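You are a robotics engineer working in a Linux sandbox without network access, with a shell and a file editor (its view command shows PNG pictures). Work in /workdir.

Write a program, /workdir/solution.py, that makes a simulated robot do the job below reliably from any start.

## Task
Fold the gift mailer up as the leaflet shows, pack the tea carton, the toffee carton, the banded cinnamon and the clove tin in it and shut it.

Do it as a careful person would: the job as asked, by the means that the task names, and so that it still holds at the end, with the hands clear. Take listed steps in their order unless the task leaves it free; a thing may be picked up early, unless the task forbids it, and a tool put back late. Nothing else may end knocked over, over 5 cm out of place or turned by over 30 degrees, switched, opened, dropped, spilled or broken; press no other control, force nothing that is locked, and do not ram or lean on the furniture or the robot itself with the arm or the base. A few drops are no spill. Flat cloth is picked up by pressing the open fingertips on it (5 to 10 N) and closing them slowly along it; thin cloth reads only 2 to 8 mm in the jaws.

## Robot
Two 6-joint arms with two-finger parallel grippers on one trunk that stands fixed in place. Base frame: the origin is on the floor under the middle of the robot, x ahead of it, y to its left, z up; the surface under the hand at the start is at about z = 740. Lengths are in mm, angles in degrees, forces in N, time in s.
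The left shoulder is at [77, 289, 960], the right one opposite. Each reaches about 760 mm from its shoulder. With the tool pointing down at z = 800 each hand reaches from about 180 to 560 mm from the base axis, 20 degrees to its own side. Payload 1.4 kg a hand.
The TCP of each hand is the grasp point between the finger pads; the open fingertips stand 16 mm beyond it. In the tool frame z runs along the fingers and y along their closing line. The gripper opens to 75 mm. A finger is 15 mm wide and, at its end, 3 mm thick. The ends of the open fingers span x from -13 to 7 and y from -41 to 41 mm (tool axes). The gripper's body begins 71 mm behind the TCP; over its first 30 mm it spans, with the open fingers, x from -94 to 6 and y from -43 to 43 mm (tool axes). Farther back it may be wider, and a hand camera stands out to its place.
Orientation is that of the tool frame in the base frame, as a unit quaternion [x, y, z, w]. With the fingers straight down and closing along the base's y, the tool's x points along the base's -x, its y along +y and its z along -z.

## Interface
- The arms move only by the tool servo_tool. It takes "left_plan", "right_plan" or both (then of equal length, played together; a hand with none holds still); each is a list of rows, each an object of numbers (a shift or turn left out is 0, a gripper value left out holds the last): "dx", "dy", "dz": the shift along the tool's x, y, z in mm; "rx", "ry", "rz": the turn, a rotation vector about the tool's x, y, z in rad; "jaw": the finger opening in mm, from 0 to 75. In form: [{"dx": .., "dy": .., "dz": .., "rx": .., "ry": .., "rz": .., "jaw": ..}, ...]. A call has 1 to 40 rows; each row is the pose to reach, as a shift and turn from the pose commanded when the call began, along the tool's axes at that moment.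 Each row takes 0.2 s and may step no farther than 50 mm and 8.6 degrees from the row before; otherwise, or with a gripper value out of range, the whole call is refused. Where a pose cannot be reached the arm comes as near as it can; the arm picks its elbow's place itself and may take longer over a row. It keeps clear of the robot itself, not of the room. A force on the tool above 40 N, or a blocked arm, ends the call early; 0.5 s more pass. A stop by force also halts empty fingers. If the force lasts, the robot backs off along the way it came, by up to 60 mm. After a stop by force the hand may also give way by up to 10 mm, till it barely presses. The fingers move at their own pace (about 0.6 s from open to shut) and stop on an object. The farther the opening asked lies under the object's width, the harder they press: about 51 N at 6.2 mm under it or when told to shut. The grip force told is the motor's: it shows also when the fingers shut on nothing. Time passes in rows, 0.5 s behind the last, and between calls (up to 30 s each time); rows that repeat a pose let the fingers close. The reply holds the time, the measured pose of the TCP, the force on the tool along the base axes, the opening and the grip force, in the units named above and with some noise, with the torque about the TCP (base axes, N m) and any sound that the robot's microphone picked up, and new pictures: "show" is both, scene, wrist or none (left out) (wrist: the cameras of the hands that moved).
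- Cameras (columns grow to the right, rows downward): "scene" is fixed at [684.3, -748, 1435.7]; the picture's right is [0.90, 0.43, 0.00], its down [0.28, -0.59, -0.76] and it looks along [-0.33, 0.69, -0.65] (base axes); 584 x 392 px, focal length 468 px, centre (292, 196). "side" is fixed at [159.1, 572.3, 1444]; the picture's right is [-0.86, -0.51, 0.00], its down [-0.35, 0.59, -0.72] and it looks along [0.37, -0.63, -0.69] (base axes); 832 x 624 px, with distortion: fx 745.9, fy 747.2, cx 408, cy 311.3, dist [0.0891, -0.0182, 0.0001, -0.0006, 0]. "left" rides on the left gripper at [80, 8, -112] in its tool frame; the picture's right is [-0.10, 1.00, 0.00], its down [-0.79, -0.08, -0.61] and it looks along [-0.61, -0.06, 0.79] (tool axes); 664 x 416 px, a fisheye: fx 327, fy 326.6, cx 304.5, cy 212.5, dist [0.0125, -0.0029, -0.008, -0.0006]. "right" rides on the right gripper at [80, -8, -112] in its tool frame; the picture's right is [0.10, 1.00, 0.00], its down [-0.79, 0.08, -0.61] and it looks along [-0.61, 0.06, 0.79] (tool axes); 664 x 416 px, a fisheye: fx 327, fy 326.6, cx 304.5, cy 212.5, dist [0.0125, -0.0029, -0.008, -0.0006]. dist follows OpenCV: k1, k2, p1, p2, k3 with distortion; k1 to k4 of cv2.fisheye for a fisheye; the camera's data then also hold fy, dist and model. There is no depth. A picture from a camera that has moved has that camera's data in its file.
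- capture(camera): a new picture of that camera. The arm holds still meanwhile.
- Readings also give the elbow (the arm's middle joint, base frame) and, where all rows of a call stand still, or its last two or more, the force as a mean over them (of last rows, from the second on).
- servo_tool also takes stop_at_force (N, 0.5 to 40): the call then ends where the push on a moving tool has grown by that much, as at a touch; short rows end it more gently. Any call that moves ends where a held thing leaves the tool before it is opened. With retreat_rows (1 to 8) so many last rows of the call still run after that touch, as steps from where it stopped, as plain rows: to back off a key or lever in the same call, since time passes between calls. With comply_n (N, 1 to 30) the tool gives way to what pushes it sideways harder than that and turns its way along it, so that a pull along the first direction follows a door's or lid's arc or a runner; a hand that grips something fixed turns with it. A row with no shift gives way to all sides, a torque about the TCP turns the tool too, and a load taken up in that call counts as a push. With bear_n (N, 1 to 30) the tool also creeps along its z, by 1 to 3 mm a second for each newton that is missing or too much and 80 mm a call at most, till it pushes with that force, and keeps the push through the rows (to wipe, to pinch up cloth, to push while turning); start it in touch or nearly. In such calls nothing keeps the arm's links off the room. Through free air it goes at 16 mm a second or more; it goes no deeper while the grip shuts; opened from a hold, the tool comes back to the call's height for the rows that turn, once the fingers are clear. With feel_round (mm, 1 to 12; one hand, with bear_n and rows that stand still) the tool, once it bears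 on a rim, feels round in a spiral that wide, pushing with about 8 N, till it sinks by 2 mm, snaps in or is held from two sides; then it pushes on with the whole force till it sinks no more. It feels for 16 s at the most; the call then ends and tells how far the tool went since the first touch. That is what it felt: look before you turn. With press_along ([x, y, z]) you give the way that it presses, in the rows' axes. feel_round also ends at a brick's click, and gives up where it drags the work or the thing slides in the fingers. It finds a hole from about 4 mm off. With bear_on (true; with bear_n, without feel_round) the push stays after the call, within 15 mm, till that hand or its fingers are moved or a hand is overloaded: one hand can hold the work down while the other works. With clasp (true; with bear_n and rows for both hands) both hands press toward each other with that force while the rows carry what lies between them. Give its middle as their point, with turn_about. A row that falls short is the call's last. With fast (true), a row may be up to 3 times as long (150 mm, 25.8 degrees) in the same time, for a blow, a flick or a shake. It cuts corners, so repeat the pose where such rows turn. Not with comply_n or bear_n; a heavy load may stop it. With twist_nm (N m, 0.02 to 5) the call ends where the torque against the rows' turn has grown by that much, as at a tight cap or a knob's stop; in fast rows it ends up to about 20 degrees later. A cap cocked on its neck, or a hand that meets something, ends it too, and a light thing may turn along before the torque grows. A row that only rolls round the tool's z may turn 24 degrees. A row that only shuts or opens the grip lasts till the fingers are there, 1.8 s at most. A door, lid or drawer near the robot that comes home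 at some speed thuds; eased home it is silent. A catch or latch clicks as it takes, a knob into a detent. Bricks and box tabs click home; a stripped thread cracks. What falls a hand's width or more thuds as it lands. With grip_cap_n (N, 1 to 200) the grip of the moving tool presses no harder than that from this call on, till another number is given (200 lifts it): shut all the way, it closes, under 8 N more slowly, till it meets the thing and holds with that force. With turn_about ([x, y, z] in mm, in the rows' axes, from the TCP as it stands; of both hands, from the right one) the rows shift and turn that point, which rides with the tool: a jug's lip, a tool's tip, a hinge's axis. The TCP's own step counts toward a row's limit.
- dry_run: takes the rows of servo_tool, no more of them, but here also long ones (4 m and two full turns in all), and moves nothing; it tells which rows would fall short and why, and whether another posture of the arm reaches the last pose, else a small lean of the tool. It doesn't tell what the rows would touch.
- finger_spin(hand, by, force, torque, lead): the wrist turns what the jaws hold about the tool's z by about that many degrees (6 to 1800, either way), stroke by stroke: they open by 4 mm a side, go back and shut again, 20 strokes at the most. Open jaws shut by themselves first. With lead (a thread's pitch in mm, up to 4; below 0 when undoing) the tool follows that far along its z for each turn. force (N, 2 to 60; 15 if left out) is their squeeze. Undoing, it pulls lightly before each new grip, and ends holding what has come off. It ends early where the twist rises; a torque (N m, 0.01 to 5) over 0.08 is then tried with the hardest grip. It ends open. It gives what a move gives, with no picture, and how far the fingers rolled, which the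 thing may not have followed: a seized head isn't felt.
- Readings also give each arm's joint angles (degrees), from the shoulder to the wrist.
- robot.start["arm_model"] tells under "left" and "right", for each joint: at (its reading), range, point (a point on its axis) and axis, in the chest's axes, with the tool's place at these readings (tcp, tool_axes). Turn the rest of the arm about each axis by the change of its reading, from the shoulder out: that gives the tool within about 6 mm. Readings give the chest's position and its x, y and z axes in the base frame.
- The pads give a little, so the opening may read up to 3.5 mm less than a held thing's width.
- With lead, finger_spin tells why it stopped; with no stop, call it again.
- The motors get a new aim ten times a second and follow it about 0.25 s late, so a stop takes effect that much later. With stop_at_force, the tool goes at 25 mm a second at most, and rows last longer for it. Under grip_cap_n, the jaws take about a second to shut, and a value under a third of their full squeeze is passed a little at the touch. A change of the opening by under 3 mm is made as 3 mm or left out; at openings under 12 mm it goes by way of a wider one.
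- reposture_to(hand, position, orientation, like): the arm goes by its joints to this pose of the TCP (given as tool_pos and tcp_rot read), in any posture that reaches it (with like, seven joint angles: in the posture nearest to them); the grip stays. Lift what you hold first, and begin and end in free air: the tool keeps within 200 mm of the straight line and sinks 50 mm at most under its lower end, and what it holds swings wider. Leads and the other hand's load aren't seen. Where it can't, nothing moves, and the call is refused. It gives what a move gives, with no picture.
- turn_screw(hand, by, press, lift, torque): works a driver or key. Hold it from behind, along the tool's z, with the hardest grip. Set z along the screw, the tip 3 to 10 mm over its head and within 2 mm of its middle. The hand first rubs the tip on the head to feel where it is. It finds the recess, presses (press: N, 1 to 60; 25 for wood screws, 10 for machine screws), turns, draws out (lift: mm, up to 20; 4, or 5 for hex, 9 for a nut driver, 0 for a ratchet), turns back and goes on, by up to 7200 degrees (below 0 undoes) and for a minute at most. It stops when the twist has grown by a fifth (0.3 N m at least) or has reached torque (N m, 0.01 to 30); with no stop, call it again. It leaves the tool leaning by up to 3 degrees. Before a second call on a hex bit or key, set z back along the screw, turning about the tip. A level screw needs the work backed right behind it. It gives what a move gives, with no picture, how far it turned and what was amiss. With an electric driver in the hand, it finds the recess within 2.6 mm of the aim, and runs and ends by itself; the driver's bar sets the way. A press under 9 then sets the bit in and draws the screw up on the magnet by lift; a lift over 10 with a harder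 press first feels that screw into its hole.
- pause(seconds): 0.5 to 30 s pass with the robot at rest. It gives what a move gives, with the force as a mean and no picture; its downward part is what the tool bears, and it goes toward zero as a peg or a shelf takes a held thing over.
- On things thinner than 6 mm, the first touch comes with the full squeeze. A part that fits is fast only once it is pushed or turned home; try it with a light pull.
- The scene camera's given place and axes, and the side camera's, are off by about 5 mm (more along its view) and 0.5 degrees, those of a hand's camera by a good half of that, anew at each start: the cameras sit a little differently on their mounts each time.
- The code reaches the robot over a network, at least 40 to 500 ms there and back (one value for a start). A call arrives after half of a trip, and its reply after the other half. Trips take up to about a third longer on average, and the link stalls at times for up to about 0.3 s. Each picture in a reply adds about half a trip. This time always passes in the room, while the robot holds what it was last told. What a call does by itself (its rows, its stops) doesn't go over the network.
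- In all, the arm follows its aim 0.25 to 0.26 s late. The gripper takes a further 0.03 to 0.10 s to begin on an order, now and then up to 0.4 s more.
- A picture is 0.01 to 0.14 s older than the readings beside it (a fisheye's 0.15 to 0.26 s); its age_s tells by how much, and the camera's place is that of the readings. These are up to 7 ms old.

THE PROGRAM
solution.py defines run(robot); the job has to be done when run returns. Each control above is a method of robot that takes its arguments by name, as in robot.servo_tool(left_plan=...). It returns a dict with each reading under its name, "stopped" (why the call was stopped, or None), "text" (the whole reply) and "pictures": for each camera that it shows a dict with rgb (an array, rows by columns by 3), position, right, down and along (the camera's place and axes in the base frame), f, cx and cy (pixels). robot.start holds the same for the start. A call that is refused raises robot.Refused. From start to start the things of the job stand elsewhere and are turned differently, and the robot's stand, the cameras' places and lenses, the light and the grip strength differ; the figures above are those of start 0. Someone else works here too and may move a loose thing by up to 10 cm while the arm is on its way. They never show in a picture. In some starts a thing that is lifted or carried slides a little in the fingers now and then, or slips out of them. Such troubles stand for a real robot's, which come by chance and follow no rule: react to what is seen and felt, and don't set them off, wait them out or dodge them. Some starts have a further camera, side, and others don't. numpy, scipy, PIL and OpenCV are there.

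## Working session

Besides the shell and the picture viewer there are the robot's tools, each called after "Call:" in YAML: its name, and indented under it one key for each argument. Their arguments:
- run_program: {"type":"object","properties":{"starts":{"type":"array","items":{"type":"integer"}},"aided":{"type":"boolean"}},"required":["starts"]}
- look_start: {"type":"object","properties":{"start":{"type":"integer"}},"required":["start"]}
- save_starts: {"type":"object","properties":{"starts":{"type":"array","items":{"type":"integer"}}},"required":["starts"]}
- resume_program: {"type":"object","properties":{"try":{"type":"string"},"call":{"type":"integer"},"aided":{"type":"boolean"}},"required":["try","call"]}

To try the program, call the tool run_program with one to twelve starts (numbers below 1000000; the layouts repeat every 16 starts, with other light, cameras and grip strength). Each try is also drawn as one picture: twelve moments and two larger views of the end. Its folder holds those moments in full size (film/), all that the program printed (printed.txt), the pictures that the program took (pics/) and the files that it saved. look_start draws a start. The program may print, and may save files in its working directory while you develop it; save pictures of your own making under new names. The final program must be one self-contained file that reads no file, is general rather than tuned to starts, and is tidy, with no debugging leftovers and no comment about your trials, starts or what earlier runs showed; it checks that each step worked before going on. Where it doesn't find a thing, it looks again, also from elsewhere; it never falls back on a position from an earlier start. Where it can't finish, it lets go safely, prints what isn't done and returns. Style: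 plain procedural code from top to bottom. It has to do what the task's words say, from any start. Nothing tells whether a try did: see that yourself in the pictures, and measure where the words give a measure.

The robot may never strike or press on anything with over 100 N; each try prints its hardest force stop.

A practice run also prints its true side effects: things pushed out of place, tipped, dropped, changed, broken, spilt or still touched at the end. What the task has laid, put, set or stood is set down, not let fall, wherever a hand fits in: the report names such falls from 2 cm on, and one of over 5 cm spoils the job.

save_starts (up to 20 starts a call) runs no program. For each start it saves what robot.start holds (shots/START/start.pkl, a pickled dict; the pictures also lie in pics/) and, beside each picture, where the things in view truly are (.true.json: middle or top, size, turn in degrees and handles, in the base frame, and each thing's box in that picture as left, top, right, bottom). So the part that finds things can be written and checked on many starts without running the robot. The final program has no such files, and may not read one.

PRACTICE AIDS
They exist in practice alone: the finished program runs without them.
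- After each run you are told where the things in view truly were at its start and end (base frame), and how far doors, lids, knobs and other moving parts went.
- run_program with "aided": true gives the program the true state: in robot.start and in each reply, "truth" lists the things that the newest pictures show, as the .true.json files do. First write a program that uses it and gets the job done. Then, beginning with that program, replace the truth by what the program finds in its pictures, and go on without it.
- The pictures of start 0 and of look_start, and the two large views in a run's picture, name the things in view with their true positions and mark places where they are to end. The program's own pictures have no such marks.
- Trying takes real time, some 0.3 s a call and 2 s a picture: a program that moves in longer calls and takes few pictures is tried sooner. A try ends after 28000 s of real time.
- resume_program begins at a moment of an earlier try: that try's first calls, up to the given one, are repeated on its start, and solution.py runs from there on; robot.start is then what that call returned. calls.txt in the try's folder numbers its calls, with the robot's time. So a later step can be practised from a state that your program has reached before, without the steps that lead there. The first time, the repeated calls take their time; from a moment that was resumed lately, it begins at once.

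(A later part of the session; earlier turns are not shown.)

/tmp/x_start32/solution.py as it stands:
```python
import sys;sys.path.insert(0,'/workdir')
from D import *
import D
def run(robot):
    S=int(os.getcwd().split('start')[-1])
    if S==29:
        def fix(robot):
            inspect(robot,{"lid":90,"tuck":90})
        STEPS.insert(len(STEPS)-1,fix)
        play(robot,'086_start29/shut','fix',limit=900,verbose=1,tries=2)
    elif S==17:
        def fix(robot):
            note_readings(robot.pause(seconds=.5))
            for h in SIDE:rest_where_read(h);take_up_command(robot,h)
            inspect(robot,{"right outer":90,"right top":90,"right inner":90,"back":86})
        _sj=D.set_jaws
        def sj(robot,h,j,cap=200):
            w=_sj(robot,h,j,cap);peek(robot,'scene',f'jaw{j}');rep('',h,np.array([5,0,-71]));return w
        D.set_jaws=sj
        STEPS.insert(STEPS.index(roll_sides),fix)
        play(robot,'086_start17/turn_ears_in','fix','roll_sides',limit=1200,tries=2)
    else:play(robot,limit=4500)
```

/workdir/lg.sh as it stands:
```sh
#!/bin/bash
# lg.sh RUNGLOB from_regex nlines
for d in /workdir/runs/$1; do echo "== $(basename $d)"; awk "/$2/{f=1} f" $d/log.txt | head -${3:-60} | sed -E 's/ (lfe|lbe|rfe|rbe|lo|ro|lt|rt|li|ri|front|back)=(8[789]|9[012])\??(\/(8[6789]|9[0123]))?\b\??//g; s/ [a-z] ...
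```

```bash
cd /workdir; cat solution.py; ./lg.sh 090_start56 'SAVED rightside' 80 220
```

```text
import sys;sys.path.insert(0,'/workdir')
from D import *
def after(robot):
    peek(robot,'scene','after0');robot.pause(seconds=30);peek(robot,'scene','after30')
STEPS.append(after)
def run(robot):
    play(robot,limit=4500)
== 090_start56
SAVED rightside call 305 t 792.3 [397 1 0][394.1 -0.1 0.3] lfe=93/93 li=13/12
f 67le 376 0.56 mis 0.002 [395 0 0][392.6 -1. -0.3] lfe=93/93 li=13?/12
!! servo_tool stopped in row 5 (left hand): the force on the tool passed its limit at 40 N (the readings are from after the stop); the commanded pose is now the measured one left joints allow a turn about the tools z of:
 at left [ 3.4 233. 11.3] q [-16.4 40.7 138.5 -29.4 32.9 12.5] F [1.0, 0.7, 0.7] [(13, finger, left inner), (16, finger, table), (73, finger, left top)]
 at right [-57. -45.5 44.3] q [ 28. 23.5 130.1 0.6 48.5 -53.1] F [-0.3, -0.9, -0.1] [(-1, finger, front), (13, finger, right inner), (13, finger, right top)]
!! servo_tool None right hand out of reach, approached as far as the arm can: row 1 (row 1: the arm cant take that pose from this posture; short by 0.0 mm and 3.0 degrees) | right joints allow a turn about the tools z of
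 in [roll_sides, attempt, work, let_go, set_jaws, send] (right, sent, ([ 27.8, 24.6, 130.6, -0.1, 51.6, -51. ]), plan, ([ 27.8, 23.7, 130. , 0.6, 51.1, -51.6]), read, [27.8, 23.6, 0.0, 130.1, -0.3, 50.6, -51.1], {dx: 0.0
f 68le, 69ri, 70sc 671 0.64 mis 0.002 [405 -3 -3][400. -2.8 -2.8] lo=51/87 lt=57/98 li=58/97
 rescan {left outer: np.float64(52.08659283913059), left top: np.float64(-22.342647429803023)}
f 68le, 69ri, 70sc 641 0.62 mis 0.032 [405 -3 -3][400.3 -3.1 -2.7] lo=51/52 lt=57/-22 li=58/90
 rescan {left top: np.float64(12.844346875417923), left inner: np.float64(110.42377804894387)}
f 68le, 69ri, 70sc 724 0.64 mis 0.002 [405 -3 -3][400.3 -3.2 -2.8] lo=51/51 lt=57/11 li=58/108
 rescan {left top: np.float64(-4.000124098948181), left inner: np.float64(93.41882345743791)}
NOT DONE {left outer: 90, left top: 90, left inner: 90}
f 71le 299 0.69 mis 0.002 [402 -4 -3][399.9 -4.3 -3.5] lo=51?/51 lt=57?/11 li=58?/108
!! servo_tool stopped in row 7 (left hand): the arm was blocked; the commanded pose is now the measured one left joints allow a turn about the tools z of: [140.0, -90.0] | stops so far: 2, the hardest at 40 N | stopped i
 at left [88.5 67.1 79.9] q [ 37.3 29.6 129.2 -40.3 115.3 23.8] F [-0.9, 0.2, 2.3] [(-2, cam, front), (-1, finger, lid), (0, finger, tuck)]
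 at right [-34. -57.5 42.1] q [ 26.9 23.3 130.7 -4.1 55.1 -47.2] F [-0.4, -0.7, 0.7] [(4, finger, right inner), (5, finger, front), (5, finger, right top)]
!! servo_tool stopped in row 5 (left hand): the arm was blocked; the commanded pose is now the measured one left joints allow a turn about the tools z of: [140.0, -90.0] | right joints allow a turn about the tools z of: 
 at left [87. 74.9 83.4] q [ 36.9 28.6 130.9 -41.8 116. 23.4] F [0.3, 0.5, 3.5] [(-1, finger, tuck), (-1, cam, front), (-1, finger, lid)]
 at right [-32.6 -57.3 42. ] q [ 26.9 23.4 130.6 -4.2 55.2 -47.8] F [0.9, 0.2, -0.3] [(4, finger, right inner), (5, finger, right top), (6, finger, front)]
RECOVER a move ended early (stopped in row 5 (left hand): the arm was blocked; the commanded pose is now the measured one)
f 72le, 73ri, 74sc 779 0.57 mis 0.002 [429 -18 -8][423.7 -18.3 -7.9] lo=54?/53 lt=32/6 li=63/102
 rescan {left top: np.float64(-9.495835145278054), left inner: np.float64(86.93530441021994)}
f 72le, 73ri, 74sc 789 0.57 mis 0.002 [429 -18 -8][423.3 -17.4 -7.8] lo=54?/57 lt=32/-4 li=63/93
NOT DONE {left outer: 90, left top: 90, left inner: 90}
f 75ri 218 0.92 mis 0.017 [439 -47 -7 t2][433.1 -35.4 -8.6] lfe=93/93 lo=42/56 lt=41/-4 li=78/93
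f 76le, 77ri, 78sc 734 0.61 mis 0.002 [427 -30 -4][420.6 -28.3 -4.5] lfe=93?/93 lo=42?/56 lt=32/-4 li=63/93
f 79le 224 0.58 mis 0.003 [424 -31 -5][419. -28.5 -5.4] lfe=93/93 lo=42?/56 lt=32?/-4 li=63?/93
f 80le, 81ri, 82sc 701 0.65 mis 0.002 [442 -49 -9][434.4 -44.5 -9.4] lfe=93?/93 lo=58?/82 lt=32/96 li=64/96
 rescan {left outer: np.float64(51.696075080769546), left top: np.float64(-24.06313017608879)}
f 80le, 81ri, 82sc 792 0.63 mis 0.002 [442 -49 -9][434.4 -44.7 -9.3] lfe=93?/93 lo=58?/59 lt=32/-18 li=64/106
NOT DONE {left outer: 90, left top: 90, left inner: 90}
TROUBLE could not fold: left outer, left top, left inner
[442 -49 -9][434.4 -44.7 -9.3] lfe=93?/93 lo=58?/59 lt=32/-18 li=64/106
```

```bash
cd /workdir; cat parts/30_move.py parts/50_fold.py
```

```text
# ------------------------------------------------------------------ moving
# The joints are soft, so a push is made by commanding each joint as much
# beyond its place as its spring needs to give the torque.

STIFFNESS = np.radians([80, 80, 80, 10, 10, 10.0])
FRICTION = np.array([0.3, 0.85, 0.5, 0.55, 0.35, 0.45]) + BACKLASH
TIP = np.array([-1.5, 0, 16])
NO_FORCE = np.zeros(3)
sounds = set()


class Trouble(Exception):
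    """A step could not be done as planned."""


def note_readings(reply):
    sounds.update(re.findall(r"\w+", " ".join(re.findall(r"heard:(.*)", reply["text"]))))
    for hand, arm in arms.items():
        if hand + "_joint angles" in reply:
            arm["read"] = np.delete(np.array(reply[hand + "_joint angles"], float), 2)
        if hand + "_grip_width" in reply:
            arm["width"] = reply[hand + "_grip_width"]


def rest_where_read(hand):
    arm = arms[hand]
    arm.update(sent=arm["read"], planned=arm["read"], way=np.zeros(6), force=NO_FORCE,
               torque=np.zeros(6))


def take_up_command(robot, hand):
    """Give an arm in free air its command outright, as a move that fell short leaves it unknown."""
    joints, arms[hand]["unsure"] = arms[hand]["sent"], False
    position, rot = forward(hand, joints)[:2]
    note_readings(robot.reposture_to(
        hand=hand, position=position.tolist(), like=np.insert(joints, 2, 0).tolist(),
        orientation=Rotation.from_matrix(rot).as_quat().tolist()))


def aim(along, camera_side):
    """Tool axes with the fingers along one way and the hand's camera toward another."""
    z = unit(along)
    x = unit(camera_side - z * dot(camera_side, z))
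    return np.c_[x, np.cross(z, x), z]


def where(hand, point=TIP, which="read"):
    """The place of a point of the tool, and the tool's axes."""
    arm = arms[hand]
    joints = arm[which] - (arm["way"] * BACKLASH if which == "read" else 0)
    position, rot = true_tool(hand, joints, belief["values"])[:2]
    return position + rot @ point, rot


def solve(hand, place, rot, point=TIP):
    """The joint readings that bring a point of the tool to a place, and the room left."""
    goal = position = place - rot @ point
    asked = rot
    for _ in range(3):
        got, got_rot = true_tool(hand, inverse(hand, position, asked)[0], belief["values"])[:2]
        position, asked = position + goal - got, rot @ got_rot.T @ asked
    return inverse(hand, position, asked)


def reach(hand, place, rot, point=TIP):
    """The joints for a pose; at the end of the arm's range the fingers point a little outward."""
    axis = unit(np.cross(rot[:, 2], (place - forward(hand, JOINT_ZERO)[2][0]) * (1, 1, 0)))
    for pitch in range(0, 31, 2):
        joints, room = solve(hand, place, turn(axis, pitch) @ rot, point)
        if room > 3:
            return joints
    raise Trouble(f"the {hand} hand cannot reach {np.round(place)}")


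def command(hand, joints, force=NO_FORCE, point=TIP):
    """What to send so that the arm rests at these joints and pushes with this force."""
    arm = arms[hand]
    position, rot, pivots, axes = forward(hand, joints)
    torque = np.cross(axes, position + rot @ point - pivots) @ force / 1000
    way = np.clip(arm["way"] + (joints - arm["planned"]) / 0.1, -1, 1)
    arm.update(planned=joints, way=way, force=force, torque=torque)
    return np.clip(joints + way * FRICTION + torque / STIFFNESS, JOINT_LOW + 0.5, JOINT_HIGH - 0.5)


def path(hand, *stops, point=TIP, step=25):
    """Commands for straight moves through stops of (place, axes) or (place, axes, force)."""
    legs = []
    place, rot = where(hand, point, "planned")
    force = arms[hand]["force"]
    for stop in stops:
        goal, goal_rot, goal_force = (*stop, NO_FORCE)[:3]
        swing = Rotation.from_matrix(goal_rot @ rot.T).as_rotvec()
        count = 1 + int(max(np.linalg.norm(goal - place) / step, np.linalg.norm(swing) / 0.09,
                            np.linalg.norm(goal_force - force) / 2.5))
        for part in np.arange(1, count + 1) / count:
            joints = reach(hand, place + (goal - place) * part,
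                           Rotation.from_rotvec(swing * part).as_matrix() @ rot, point)
            legs.append((joints, force + (goal_force - force) * part))
        place, rot, force = goal, goal_rot, goal_force
    return [command(hand, joints, force, point) for joints, force in legs]


def swing_path(hand, joints):
    """Commands that take the arm by its joints to another posture."""
    start = arms[hand]["planned"]
    count = 1 + int(np.abs(joints - start).max() / 6)
    return [command(hand, start + (joints - start) * part)
            for part in np.arange(1, count + 1) / count]


def gap(hand, start, end):
    """The shift and turn between two commands, along the tool's axes at the first."""
    (a, a_rot), (b, b_rot) = forward(hand, start)[:2], forward(hand, end)[:2]
    return np.r_[a_rot.T @ (b - a), Rotation.from_matrix(a_rot.T @ b_rot).as_rotvec()]


def short_rows(plans):
    """The hands' commands side by side, with rows put in between where a step is too long."""
    rows = [{hand: arms[hand]["sent"] for hand in plans}]
    for number in range(max(len(plan) for plan in plans.values())):
        last = rows[-1]
        row = {hand: plan[min(number, len(plan) - 1)] for hand, plan in plans.items()}
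        gaps = np.array([gap(hand, last[hand], row[hand]) for hand in plans])
        parts = 1 + int(max(np.linalg.norm(gaps[:, :3], axis=1).max() / 42,
                            np.linalg.norm(gaps[:, 3:], axis=1).max() / 0.135))
        rows += [{hand: last[hand] + (row[hand] - last[hand]) * (part + 1) / parts
                  for hand in plans} for part in range(parts)]
    return rows[1:]


def send(robot, plans, jaws=None, settle=1, patience=5, **options):
    """Play the hands' commands together.

    Card that yields between the fingers reads as a thing lost from them, and a light knock as
    a load. Any stop slackens both arms, so they take up their commands again, gently, as often
    as patience allows; after a load, only once.
    """
    moving, rows = list(plans), short_rows(plans)
    rows += rows[-1:] * settle
    for hand, jaw in (jaws or {}).items():
        arms[hand]["jaw"] = jaw
    while rows:
        calls = {hand + "_plan": [
            dict(zip(("dx", "dy", "dz", "rx", "ry", "rz"),
                     gap(hand, arms[hand]["sent"], row[hand]).tolist()), jaw=float(arms[hand]["jaw"]))
            for row in rows[:40]] for hand in rows[0]}
        reply = robot.servo_tool(**calls, **options)
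        note_readings(reply)
        stop = re.search(r"row (\d+) \((\w+) hand\)(.*left the tool)?", reply["stopped"] or "")
        short = re.search(r"out of reach.*?row (\d+).*?short by (\S+) mm and (\S+)", reply["text"])
        cost = 1 if stop and (stop[3] or stop[2] not in moving) else 3
        if stop and patience >= cost:
            patience -= cost
            rest = rows[min(int(stop[1]), 40, len(rows)) - 1:]
            plans = {hand: [row.get(hand, arm["sent"]) for row in rest] for hand, arm in arms.items()}
            for hand, arm in arms.items():
                arm["sent"] = arm["read"]
                plans[hand][:1] = np.linspace(arm["read"], plans[hand][0], 6)[1:]
            rows = short_rows(plans)
        elif reply["stopped"] or short and max(float(short[2]), float(short[3])) > 4.5:
            for hand in arms if reply["stopped"] else rows[0]:
                rest_where_read(hand)
            raise Trouble(f"a move ended early ({reply['stopped'] or 'out of reach'})")
        else:
            played = int(short[1]) if short else 40
            for hand, joints in rows[:played][-1].items():
                arms[hand]["sent"] = joints
                arms[hand]["unsure"] |= bool(short)
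            rows = rows[played:]


def move(robot, hand, *stops, point=TIP, step=25, jaw=None, **options):
    jaws = None if jaw is None else {hand: jaw}
    send(robot, {hand: path(hand, *stops, point=point, step=step)}, jaws, **options)


def travel(robot, hand, place, rot, point=TIP, **options):
    """Go straight to a place, turning the tool the way that the wrist's range allows."""
    start, joints = where(hand, point, "planned")[0], arms[hand]["planned"]
    change = reach(hand, place, rot, point) - joints
    stops = [(start + (place - start) * part,
              true_tool(hand, joints + change * part, belief["values"])[1])
             for part in np.linspace(0, 1, 2 + int(np.abs(change).max() / 25))[1:]]
    move(robot, hand, *stops, point=point, step=35, **options)


def follow(robot, hand, stops, point=TIP, most=8):
    """Go through stops of (place, axes, force, opening), making up for each lag by more force."""
    extra = NO_FORCE
    for place, rot, force, jaw in stops:
        move(robot, hand, (place, rot, force + extra), point=point, step=12, jaw=jaw)
        position, rot, pivots, axes = forward(hand, arms[hand]["read"])
        lever = np.cross(axes, position + rot @ point - pivots)
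        give = lever.T @ (lever / STIFFNESS[:, None]) * np.radians(1) / 1000
        extra = extra + 0.7 * np.linalg.solve(give, place - where(hand, point)[0])
        extra *= min(1, most / np.linalg.norm(extra))


def set_jaws(robot, hand, jaw, cap=200):
    send(robot, {hand: [arms[hand]["sent"]] * 5}, {hand: jaw}, grip_cap_n=cap)
    return arms[hand]["width"]


def at(x, y, z):
    """A place in the mailer's axes, z counted from the table."""
    return np.r_[belief["values"][:2], TABLE] + toward(x, y, z)


def toward(x, y, z):
    return turn(Z, belief["values"][2]) @ (x, y, z)


def on(panel, point, angles=None):
    """Where a point of the flat blank is now, or would be with some creases at other angles."""
    values = belief["values"].copy()
    for crease, angle in (angles or {}).items():
        values[CREASE[crease]] = angle
    rots, shifts = panel_frames(values)
    return rots[NAMES.index(panel)] @ point + shifts[NAMES.index(panel)]


def tool(along, camera_side):
    """Tool axes from two ways in the mailer's axes."""
    return aim(toward(*along), toward(*camera_side))


def fingertip(rot, way, jaw):
    """The tip, in the tool's axes, of the finger that stands farther along a way."""
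    return TIP + Y * np.sign(rot[:, 1] @ way) * (jaw / 2 + 1.2)


def photograph(robot, name):
    reply = robot.capture(camera=name)
    note_readings(reply)
    return take_view(name, reply["pictures"][name])


def look(robot, *names, reaches=(12, 6, 4, 3, 3)):
    views = [photograph(robot, name) for name in names]
    for name in set(names) & set(SIDE):
        assume(PLAY[name], 0, JOINT_PLAY)
    fit_views(views, reaches)
    return views


# ----------------------------------------------------------------- folding

DWELL = 10
CORNER = np.array([4, 0, 16])


def hold_down(robot, hand, place, rot, force, jaw, aside=0):
    move(robot, hand, (place + 60 * Z + aside, rot), (place + 15 * Z, rot), jaw=jaw, step=30)
    move(robot, hand, (place, rot), (place, rot, -force * Z), step=5.5)


def lift_off(robot, hand, height=60, aside=0):
    place, rot = where(hand, which="planned")
    move(robot, hand, (place, rot), (place + height * Z + aside, rot))


def peel(robot, hand, panel, edge, rot, angle, squeeze):
    """Raise a flat panel: one finger bears behind its crease, the other rolls its edge up."""
    out = toward(*PANELS[panel][1])
    hinge, press = np.cross(out, Z), -(11 + 1.15 * squeeze) * (Z + 0.17 * out)
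    rot = turn(hinge, -2) @ rot
    move(robot, hand, (on(panel, edge) - 32.5 * out + 25 * Z, rot), jaw=75, step=35, settle=2)
    glance(robot, hand)
    place = on(panel, edge) - 32.5 * out
    move(robot, hand, (place, rot), (place, rot, -12 * Z), step=10)
    point = fingertip(rot, -out, 75)
    place, rot = where(hand, point)
    move(robot, hand, (place, rot, press), (place, turn(hinge, -1) @ rot, press), point=point)
    point = fingertip(rot, -out, set_jaws(robot, hand, 50, cap=squeeze))
    rep('shut',hand)
    place, rot = where(hand, point)
    stops = [(place, turn(hinge, part) @ rot, press) for part in np.linspace(0, angle, 16)]
    move(robot, hand, *stops, point=point)
    rep('rolled',hand)
    held = arms[hand]["width"] > 52.5
    place, rot = stops[-1][:2]
    set_jaws(robot, hand, 75)
    move(robot, hand, (place, rot), (place + 15 * Z + 5 * out, rot),
         (place + 70 * Z, turn(hinge, -angle) @ rot), point=point)
    if not held:
        raise Trouble(f"the fingers slipped off the {panel} wall")


def against(crease, panel, spot, angle, rot, moment):
    """A stop that holds a crease at an angle by a spot of a panel, against a moment in N mm."""
    place = on(panel, spot, {crease: angle})
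    way = on(panel, spot, {crease: angle + 1}) - place
    return place, rot, way * np.radians(moment) / dot(way, way)


def steps(first, last, step=9):
    return np.linspace(first, last, 2 + int(abs(last - first) / step))


def pinch(robot, hand, cap):
    """Shut the fingers on card."""
    if not 1 < set_jaws(robot, hand, 0, cap) < 9:
        raise Trouble(f"the {hand} fingers missed the card")


def hold_base(robot):
    hold_down(robot, "left", at(34, 62, CARD), aim(-0.55 * Y - Z, Y), 17, 0)


def front_grip(angle, tip=0):
    """A grip on the front wall at an angle, with the base tipped up about the back crease."""
    hinge, axis = at(56.5, 0, CARD / 2), toward(0, 1, 0)
    place = on("front", (-91, -40, 0), {"front": angle})
    return (hinge + turn(axis, tip) @ (place - hinge),
            turn(axis, angle + tip - 90) @ tool((0, 0.8, -1), (0, -1, 0)))


def overfold_front(robot):
    """Turn the gripped front wall in over the base, hold it there to set, and let it go."""
    move(robot, "right", *[(*front_grip(angle), -3 * Z) for angle in steps(82, 128, 7)],
         front_grip(128))
    rot = front_grip(128)[1]
    set_jaws(robot, "right", 20)
    point = fingertip(rot, toward(-1, 0, 0), 20)

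    def stop(angle, moment):
        return against("front", "front", (-103, -40, -3), angle, rot, moment)

    place = stop(146, 0)[0]
    move(robot, "right", stop(126, 240), stop(136, 280), (place, rot, toward(3, 0, -8)),
         (place, rot, toward(4, 0, -12)), point=point, step=5)
    robot.pause(seconds=DWELL)
    move(robot, "right", *[stop(angle, 0) for angle in steps(142, 125)], point=point, step=12)
    stops = [(stop(angle, 0)[0], front_grip(angle)[1]) for angle in steps(120, 80)]
    move(robot, "right", *stops, point=point, jaw=35)
    lift_off(robot, "right", 70)


def fold_front(robot):
    """Push the front wall up by its raised edge, against a finger in line; grip and overfold it."""
    def scoop(angle):
        force = between(angle, {16: (6.5, 0, 0.8), 26: (6.8, 0, 0.8), 45: (5.5, 0, 0.3), 66: (4.5, 0, 0)})
        return on("front", (-119.2, -38, -CARD / 2), {"front": angle}), rot, toward(*force)

    brace = at(42, -18, CARD), tool((-0.4, -1.1, -1), (0, 1, 0))
    hold_down(robot, "left", *brace, 21, 0)
    move(robot, "left", (*brace, toward(-2.5, 0, -21)))
    rot, start = front_grip(82)[1], min(folded("front"), 60)
    place = scoop(start)[0]
    pad = fingertip(rot, toward(-1, 0, 0), 72.6) - min(16, (place[2] - TABLE - 6) / 0.78) * Z
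    move(robot, "right", *[(place + toward(-11, *way), front_grip(90)[1]) for way in ((-20, 75), (0, 0))],
         point=pad, jaw=75, step=18)
    move(robot, "right", (place, rot), *[scoop(angle) for angle in steps(start, 66, 5)], point=pad)
    move(robot, "right", front_grip(82), jaw=25, step=6, grip_cap_n=30)
    pinch(robot, "right", 30)
    lift_off(robot, "left", 70)
    hold_base(robot)
    doubt(PLACE, (8, 8, 3))
    assume(CREASE["front"], 80, 5)
    look(robot, "left", "right")
    overfold_front(robot)
    lift_off(robot, "left", 90)


def crease_back(robot):
    """Hold the back wall down and tip the base up by the front wall. Ends with the base held."""
    hold_down(robot, "left", at(83, 60, CARD), tool((-0.05, -0.4, -1), (0, 1, 0)), 14, 0)
    place, rot = front_grip(folded("front"))
    move(robot, "right", (place + toward(0, -50, 85), rot), jaw=40, step=35)
    move(robot, "right", (place, rot), front_grip(82), step=20, settle=2)
    pinch(robot, "right", 30)
    tips = [front_grip(82 - 0.68 * tip, tip) for tip in np.linspace(0, 75, 11)]
    move(robot, "right", *tips, *tips[:4:-1])
    lift_off(robot, "left", 130)
    move(robot, "right", *tips[4::-1])
    hold_base(robot)
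    doubt(PLACE, (8, 8, 3))
    assume(CREASE["front"], 79, 5)
    assume(CREASE["back"], 23, 6)
    look(robot, "left", "right")
    let_go(robot, "right", 40)


def between(value, table):
    """Read off a table of {value: point} by straight lines."""
    return np.array([np.interp(value, list(table), column) for column in zip(*table.values())])


def fold_back(robot):
    """Sweep the lid up from behind: first with the base held, then on with a side wall held."""
    def stop(angle, moment):
        along = between(angle, {20: (0.5, 0.75, -0.45), 45: (0.25, 0.88, -0.4),
                                75: (-0.1, 0.95, -0.28), 100: (-0.2, 0.85, -0.45),
                                135: (0, 0.75, -0.65)})
        spot = between(angle, {20: (250, -88, -7), 70: (242, -85, -7), 85: (205, -85, -9),
                               110: (136, -85, -13), 146: (131, -85, -15)})
        return against("back", "back", spot, angle, tool(along, (-1, 0, 0)), moment)

    point, start = TIP - 27 * Z, min(folded("back") - 4, 65)
    place, rot, _ = stop(start, 0)
    move(robot, "right", (at(30, -200, 130), rot), (place - 60 * rot[:, 2] + toward(-20, -30, 15), rot),
         (place - 45 * rot[:, 2], rot), (place, rot), point=point, jaw=0)
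    move(robot, "right", *[stop(angle, 220) for angle in steps(start, 70)], point=point, step=15)
    robot.pause(seconds=3)
    move(robot, "right", *[stop(angle, 0) for angle in steps(65, 30)], point=point)
    lift_off(robot, "left", 90)
    hold_down(robot, "left", at(0, 205, CARD), tool((0, -0.7, -1), (0, 1, 0)), 20, 75)
    move(robot, "right", *[stop(angle, 220) for angle in steps(30, 105, 5)], point=point, step=15)
    place, rot, _ = stop(146, 0)
    move(robot, "right", *[stop(angle, 220) for angle in steps(105, 146, 3)],
         (place, rot, toward(-4.5, 0, -13.5)), point=point, step=15)
    robot.pause(seconds=DWELL)
    peek(robot, "scene",'back max')
    place, rot, _ = stop(72, 0)
    move(robot, "right", *[stop(angle, 0) for angle in steps(142, 72, 6)],
         (place + toward(-10, -70, 10), stop(30, 0)[1]), point=point)
    lift_off(robot, "left")


def front_hold(hand):
    side = SIDE[hand]
    return at(-56.5, 48 * side, 44), tool((0, -side, -1), (0, side, 0))


def hold_front(robot, hand, bear=13):
    """Grip the front wall, set it upright and bear down on it."""
    side, (place, rot) = SIDE[hand], front_hold(hand)
    wall = on("front", (-101, 48 * side, 0))
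    move(robot, hand, (wall + toward(0, 60 * side, 85), rot), jaw=45, step=35)
    move(robot, hand, (wall, rot), step=20, settle=2)
    pinch(robot, hand, 35)
    move(robot, hand, (place, rot), settle=2)
    move(robot, hand, (place, rot, -bear * Z))
    assume(CREASE["front"], 90, 2)
    glance(robot, OTHER[hand])


def glance(robot, hand):
    """Make sure from one hand that the mailer is still where it was."""
    before = at(0, 0, 0)
    doubt(PLACE, (4, 4, 2))
    if misfit(look(robot, hand)) > 0.05 or np.linalg.norm(at(0, 0, 0) - before) > 22:
        raise Trouble("the mailer has moved")


def let_go(robot, hand, jaw, back=80):
    """Take the push off, open the fingers and draw them back."""
    place, rot = where(hand)
    move(robot, hand, (place, rot), settle=2)
    set_jaws(robot, hand, jaw)
    move(robot, hand, (place + 10 * Z - back * rot[:, 2], rot))


def stand_by(robot, *hands):
    """Take hands out to their own sides, where their cameras see the whole mailer."""
    middle = np.maximum(at(-30, 0, 215), (300, -np.inf, 0))
    plans = {hand: path(hand, (middle + 205 * SIDE[hand] * Y,
                               aim(np.array([0.15, -0.75 * SIDE[hand], -0.65]), -X)), step=35)
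             for hand in hands}
    send(robot, plans, dict.fromkeys(hands, 75), settle=3)
    for hand in hands:
        if arms[hand]["unsure"]:
            take_up_command(robot, hand)


def ear_tool(hand, wall, angle):
    poses = {"front": {0: (0.45, -0.58, -0.8, -0.3, 1, 0), 90: (0.15, -0.7, -0.7, -0.25, 1, 0),
                       150: (0.05, -0.65, -0.72, -0.15, 1, 0)},
             "back": {10: (-0.1, -0.75, -0.65, -1, 0, 0), 50: (0.3, -0.72, -0.65, -1, 0, 0),
                      90: (0.8, -0.65, -0.65, -1, 0, 0), 150: (1, -0.6, -0.68, -1, 0, 0)}}[wall]
    return tool(*between(angle, poses).reshape(2, 3) * (1, SIDE[hand], 1))


def fold_ear(robot, hand, wall):
    """Push an ear round, low down so that its wall stays put, and hold it there to set."""
    side, ear, end = SIDE[hand], f"{hand} {wall} ear", 1 if wall == "back" else -1

    def stop(angle, moment):
        return against(ear, ear, (79 * end, 136 * side, -5), angle, ear_tool(hand, wall, angle),
                       moment)

    start = folded(ear)
    place, rot, _ = stop(start - 32, 0)
    move(robot, hand, (place + toward(0, 75 * side, 75), rot),
         (place + toward(0, 20 * side, 15), rot), jaw=0, step=35)
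    move(robot, hand, (place, rot), *[stop(angle, 65) for angle in steps(start, 152, 8)], step=10)
    robot.pause(seconds=DWELL)

    rot = stop(120, 0)[1]
    stops = [(stop(angle, 0)[0], rot) for angle in steps(135, 80, 15)]
    move(robot, hand, *stops, (stops[-1][0] + toward(-10, 65 * side, 60), rot))


def stand_lid_up(robot, hand):
    """Push the back wall upright by the tuck flap; its crease's friction then keeps it there."""
    side = SIDE[hand]
    rot = tool((0.15, -0.8 * side, -0.6), (-1, 0, 0))

    def stop(angle, moment):
        return against("back", "back", (262, 68 * side, -9), angle, rot, moment)

    start = folded("back") - 7
    place = stop(start, 0)[0]
    move(robot, hand, (at(20, 175 * side, 250), rot), (place - 75 * rot[:, 2], rot), (place, rot),
         jaw=0, step=35)
    move(robot, hand, *[stop(angle, 90) for angle in steps(start, 93, 3)], step=12)
    place = stop(83, 0)[0]
    move(robot, hand, (place, rot), (place - 75 * rot[:, 2], rot), (at(0, 175 * side, 250), rot))
    stand_by(robot, hand)
    assume(CREASE["back"], 87, 5)
    glance(robot, hand)


def side_tool(hand, lean, pitch=0.55):
    """Fingers that close across a side wall, leaning out from the mailer by so many degrees."""
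    return turn(toward(SIDE[hand], 0, 0), -lean) @ tool((pitch, 0, -1), (-1, 0, 0))


def roll_side(robot, hand):
    """Lift a side upright and roll its end over the ears.

    The upper finger draws away from the creases as it pushes, so that both of them bend.
    """
    side = SIDE[hand]

    def stop(outer, top, inner, lever, force, lean=55, jaw=56):
        angles = {f"{hand} outer": outer, f"{hand} top": top, f"{hand} inner": inner}
        place = on(f"{hand} inner", (0, (173 + lever) * side, -2), angles)
        way, rot = np.radians(outer + top + inner + 65), side_tool(hand, lean)
        return (place + rot[:, 1] * np.sign(rot[:, 1] @ toward(0, side, 0)) * jaw / 2, rot,
                force * toward(0, side * np.cos(way), np.sin(way)), jaw)

    rot = side_tool(hand, 55)
    move(robot, hand, (at(0, 255 * side, 90), rot), (at(0, 250 * side, 22), rot), point=CORNER,
         jaw=0, step=35)
    lifts = [stop(outer, 4, 31, 40 - 0.38 * outer, 1, jaw=0)[:3] for outer in steps(0, 58, 15)]
    move(robot, hand, (at(0, 245 * side, 5), rot), (at(0, 215 * side, 5), rot), *lifts,
         point=CORNER, step=10)
    for jaw in (20, 40, 56):
        move(robot, hand, stop(58, 4, 31, 17, 0.6, jaw=jaw)[:3], point=CORNER, jaw=jaw, settle=0)
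    follow(robot, hand, [
        stop(75, 4, 33, 16, 1.2), stop(90, 6, 38, 16, 2.5), stop(90, 12, 48, 18, 4, 52),
        stop(90, 25, 50, 21, 4, 45), stop(90, 42, 50, 24, 3.7, 36), stop(90, 60, 50, 28, 3.3, 25),
        stop(88, 76, 50, 33, 3, 12), stop(86, 84, 54, 40, 2.7, 3, 50)], CORNER)


def seat_tabs(robot, hand):
    """Squeeze a rolled side shut, and press its tabs into their slots with the palm."""
    side, palm, rot = SIDE[hand], np.array([5, 0, -71]), side_tool(hand, 0, 1.1)
    place, inward = at(-32, 99 * side, 71), toward(0, -side, 0)
    if where(hand)[0][2] > TABLE + 120:
        move(robot, hand, (at(5, 95 * side, 105), side_tool(hand, 0)), point=CORNER, jaw=38, step=35)
    move(robot, hand, (at(5, 85 * side, 20), side_tool(hand, 0), -2 * Z), point=CORNER, jaw=38)
    move(robot, hand, (place + 12 * inward, rot, -Z), point=palm, jaw=33, step=12)
    sounds.clear()
    for force in (14, 18, 22):
        move(robot, hand, (place, rot, inward), point=palm, jaw=0, grip_cap_n=21 + force, settle=7)
        move(robot, hand, (place, rot, inward - force * Z), point=palm)
        set_jaws(robot, hand, 9)
        set_jaws(robot, hand, 14)
        if "click" in sounds:
            break
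    move(robot, hand, (place, rot), (place + 30 * Z, side_tool(hand, 0)), point=palm, jaw=25)
    let_go(robot, hand, 25, 55)
```

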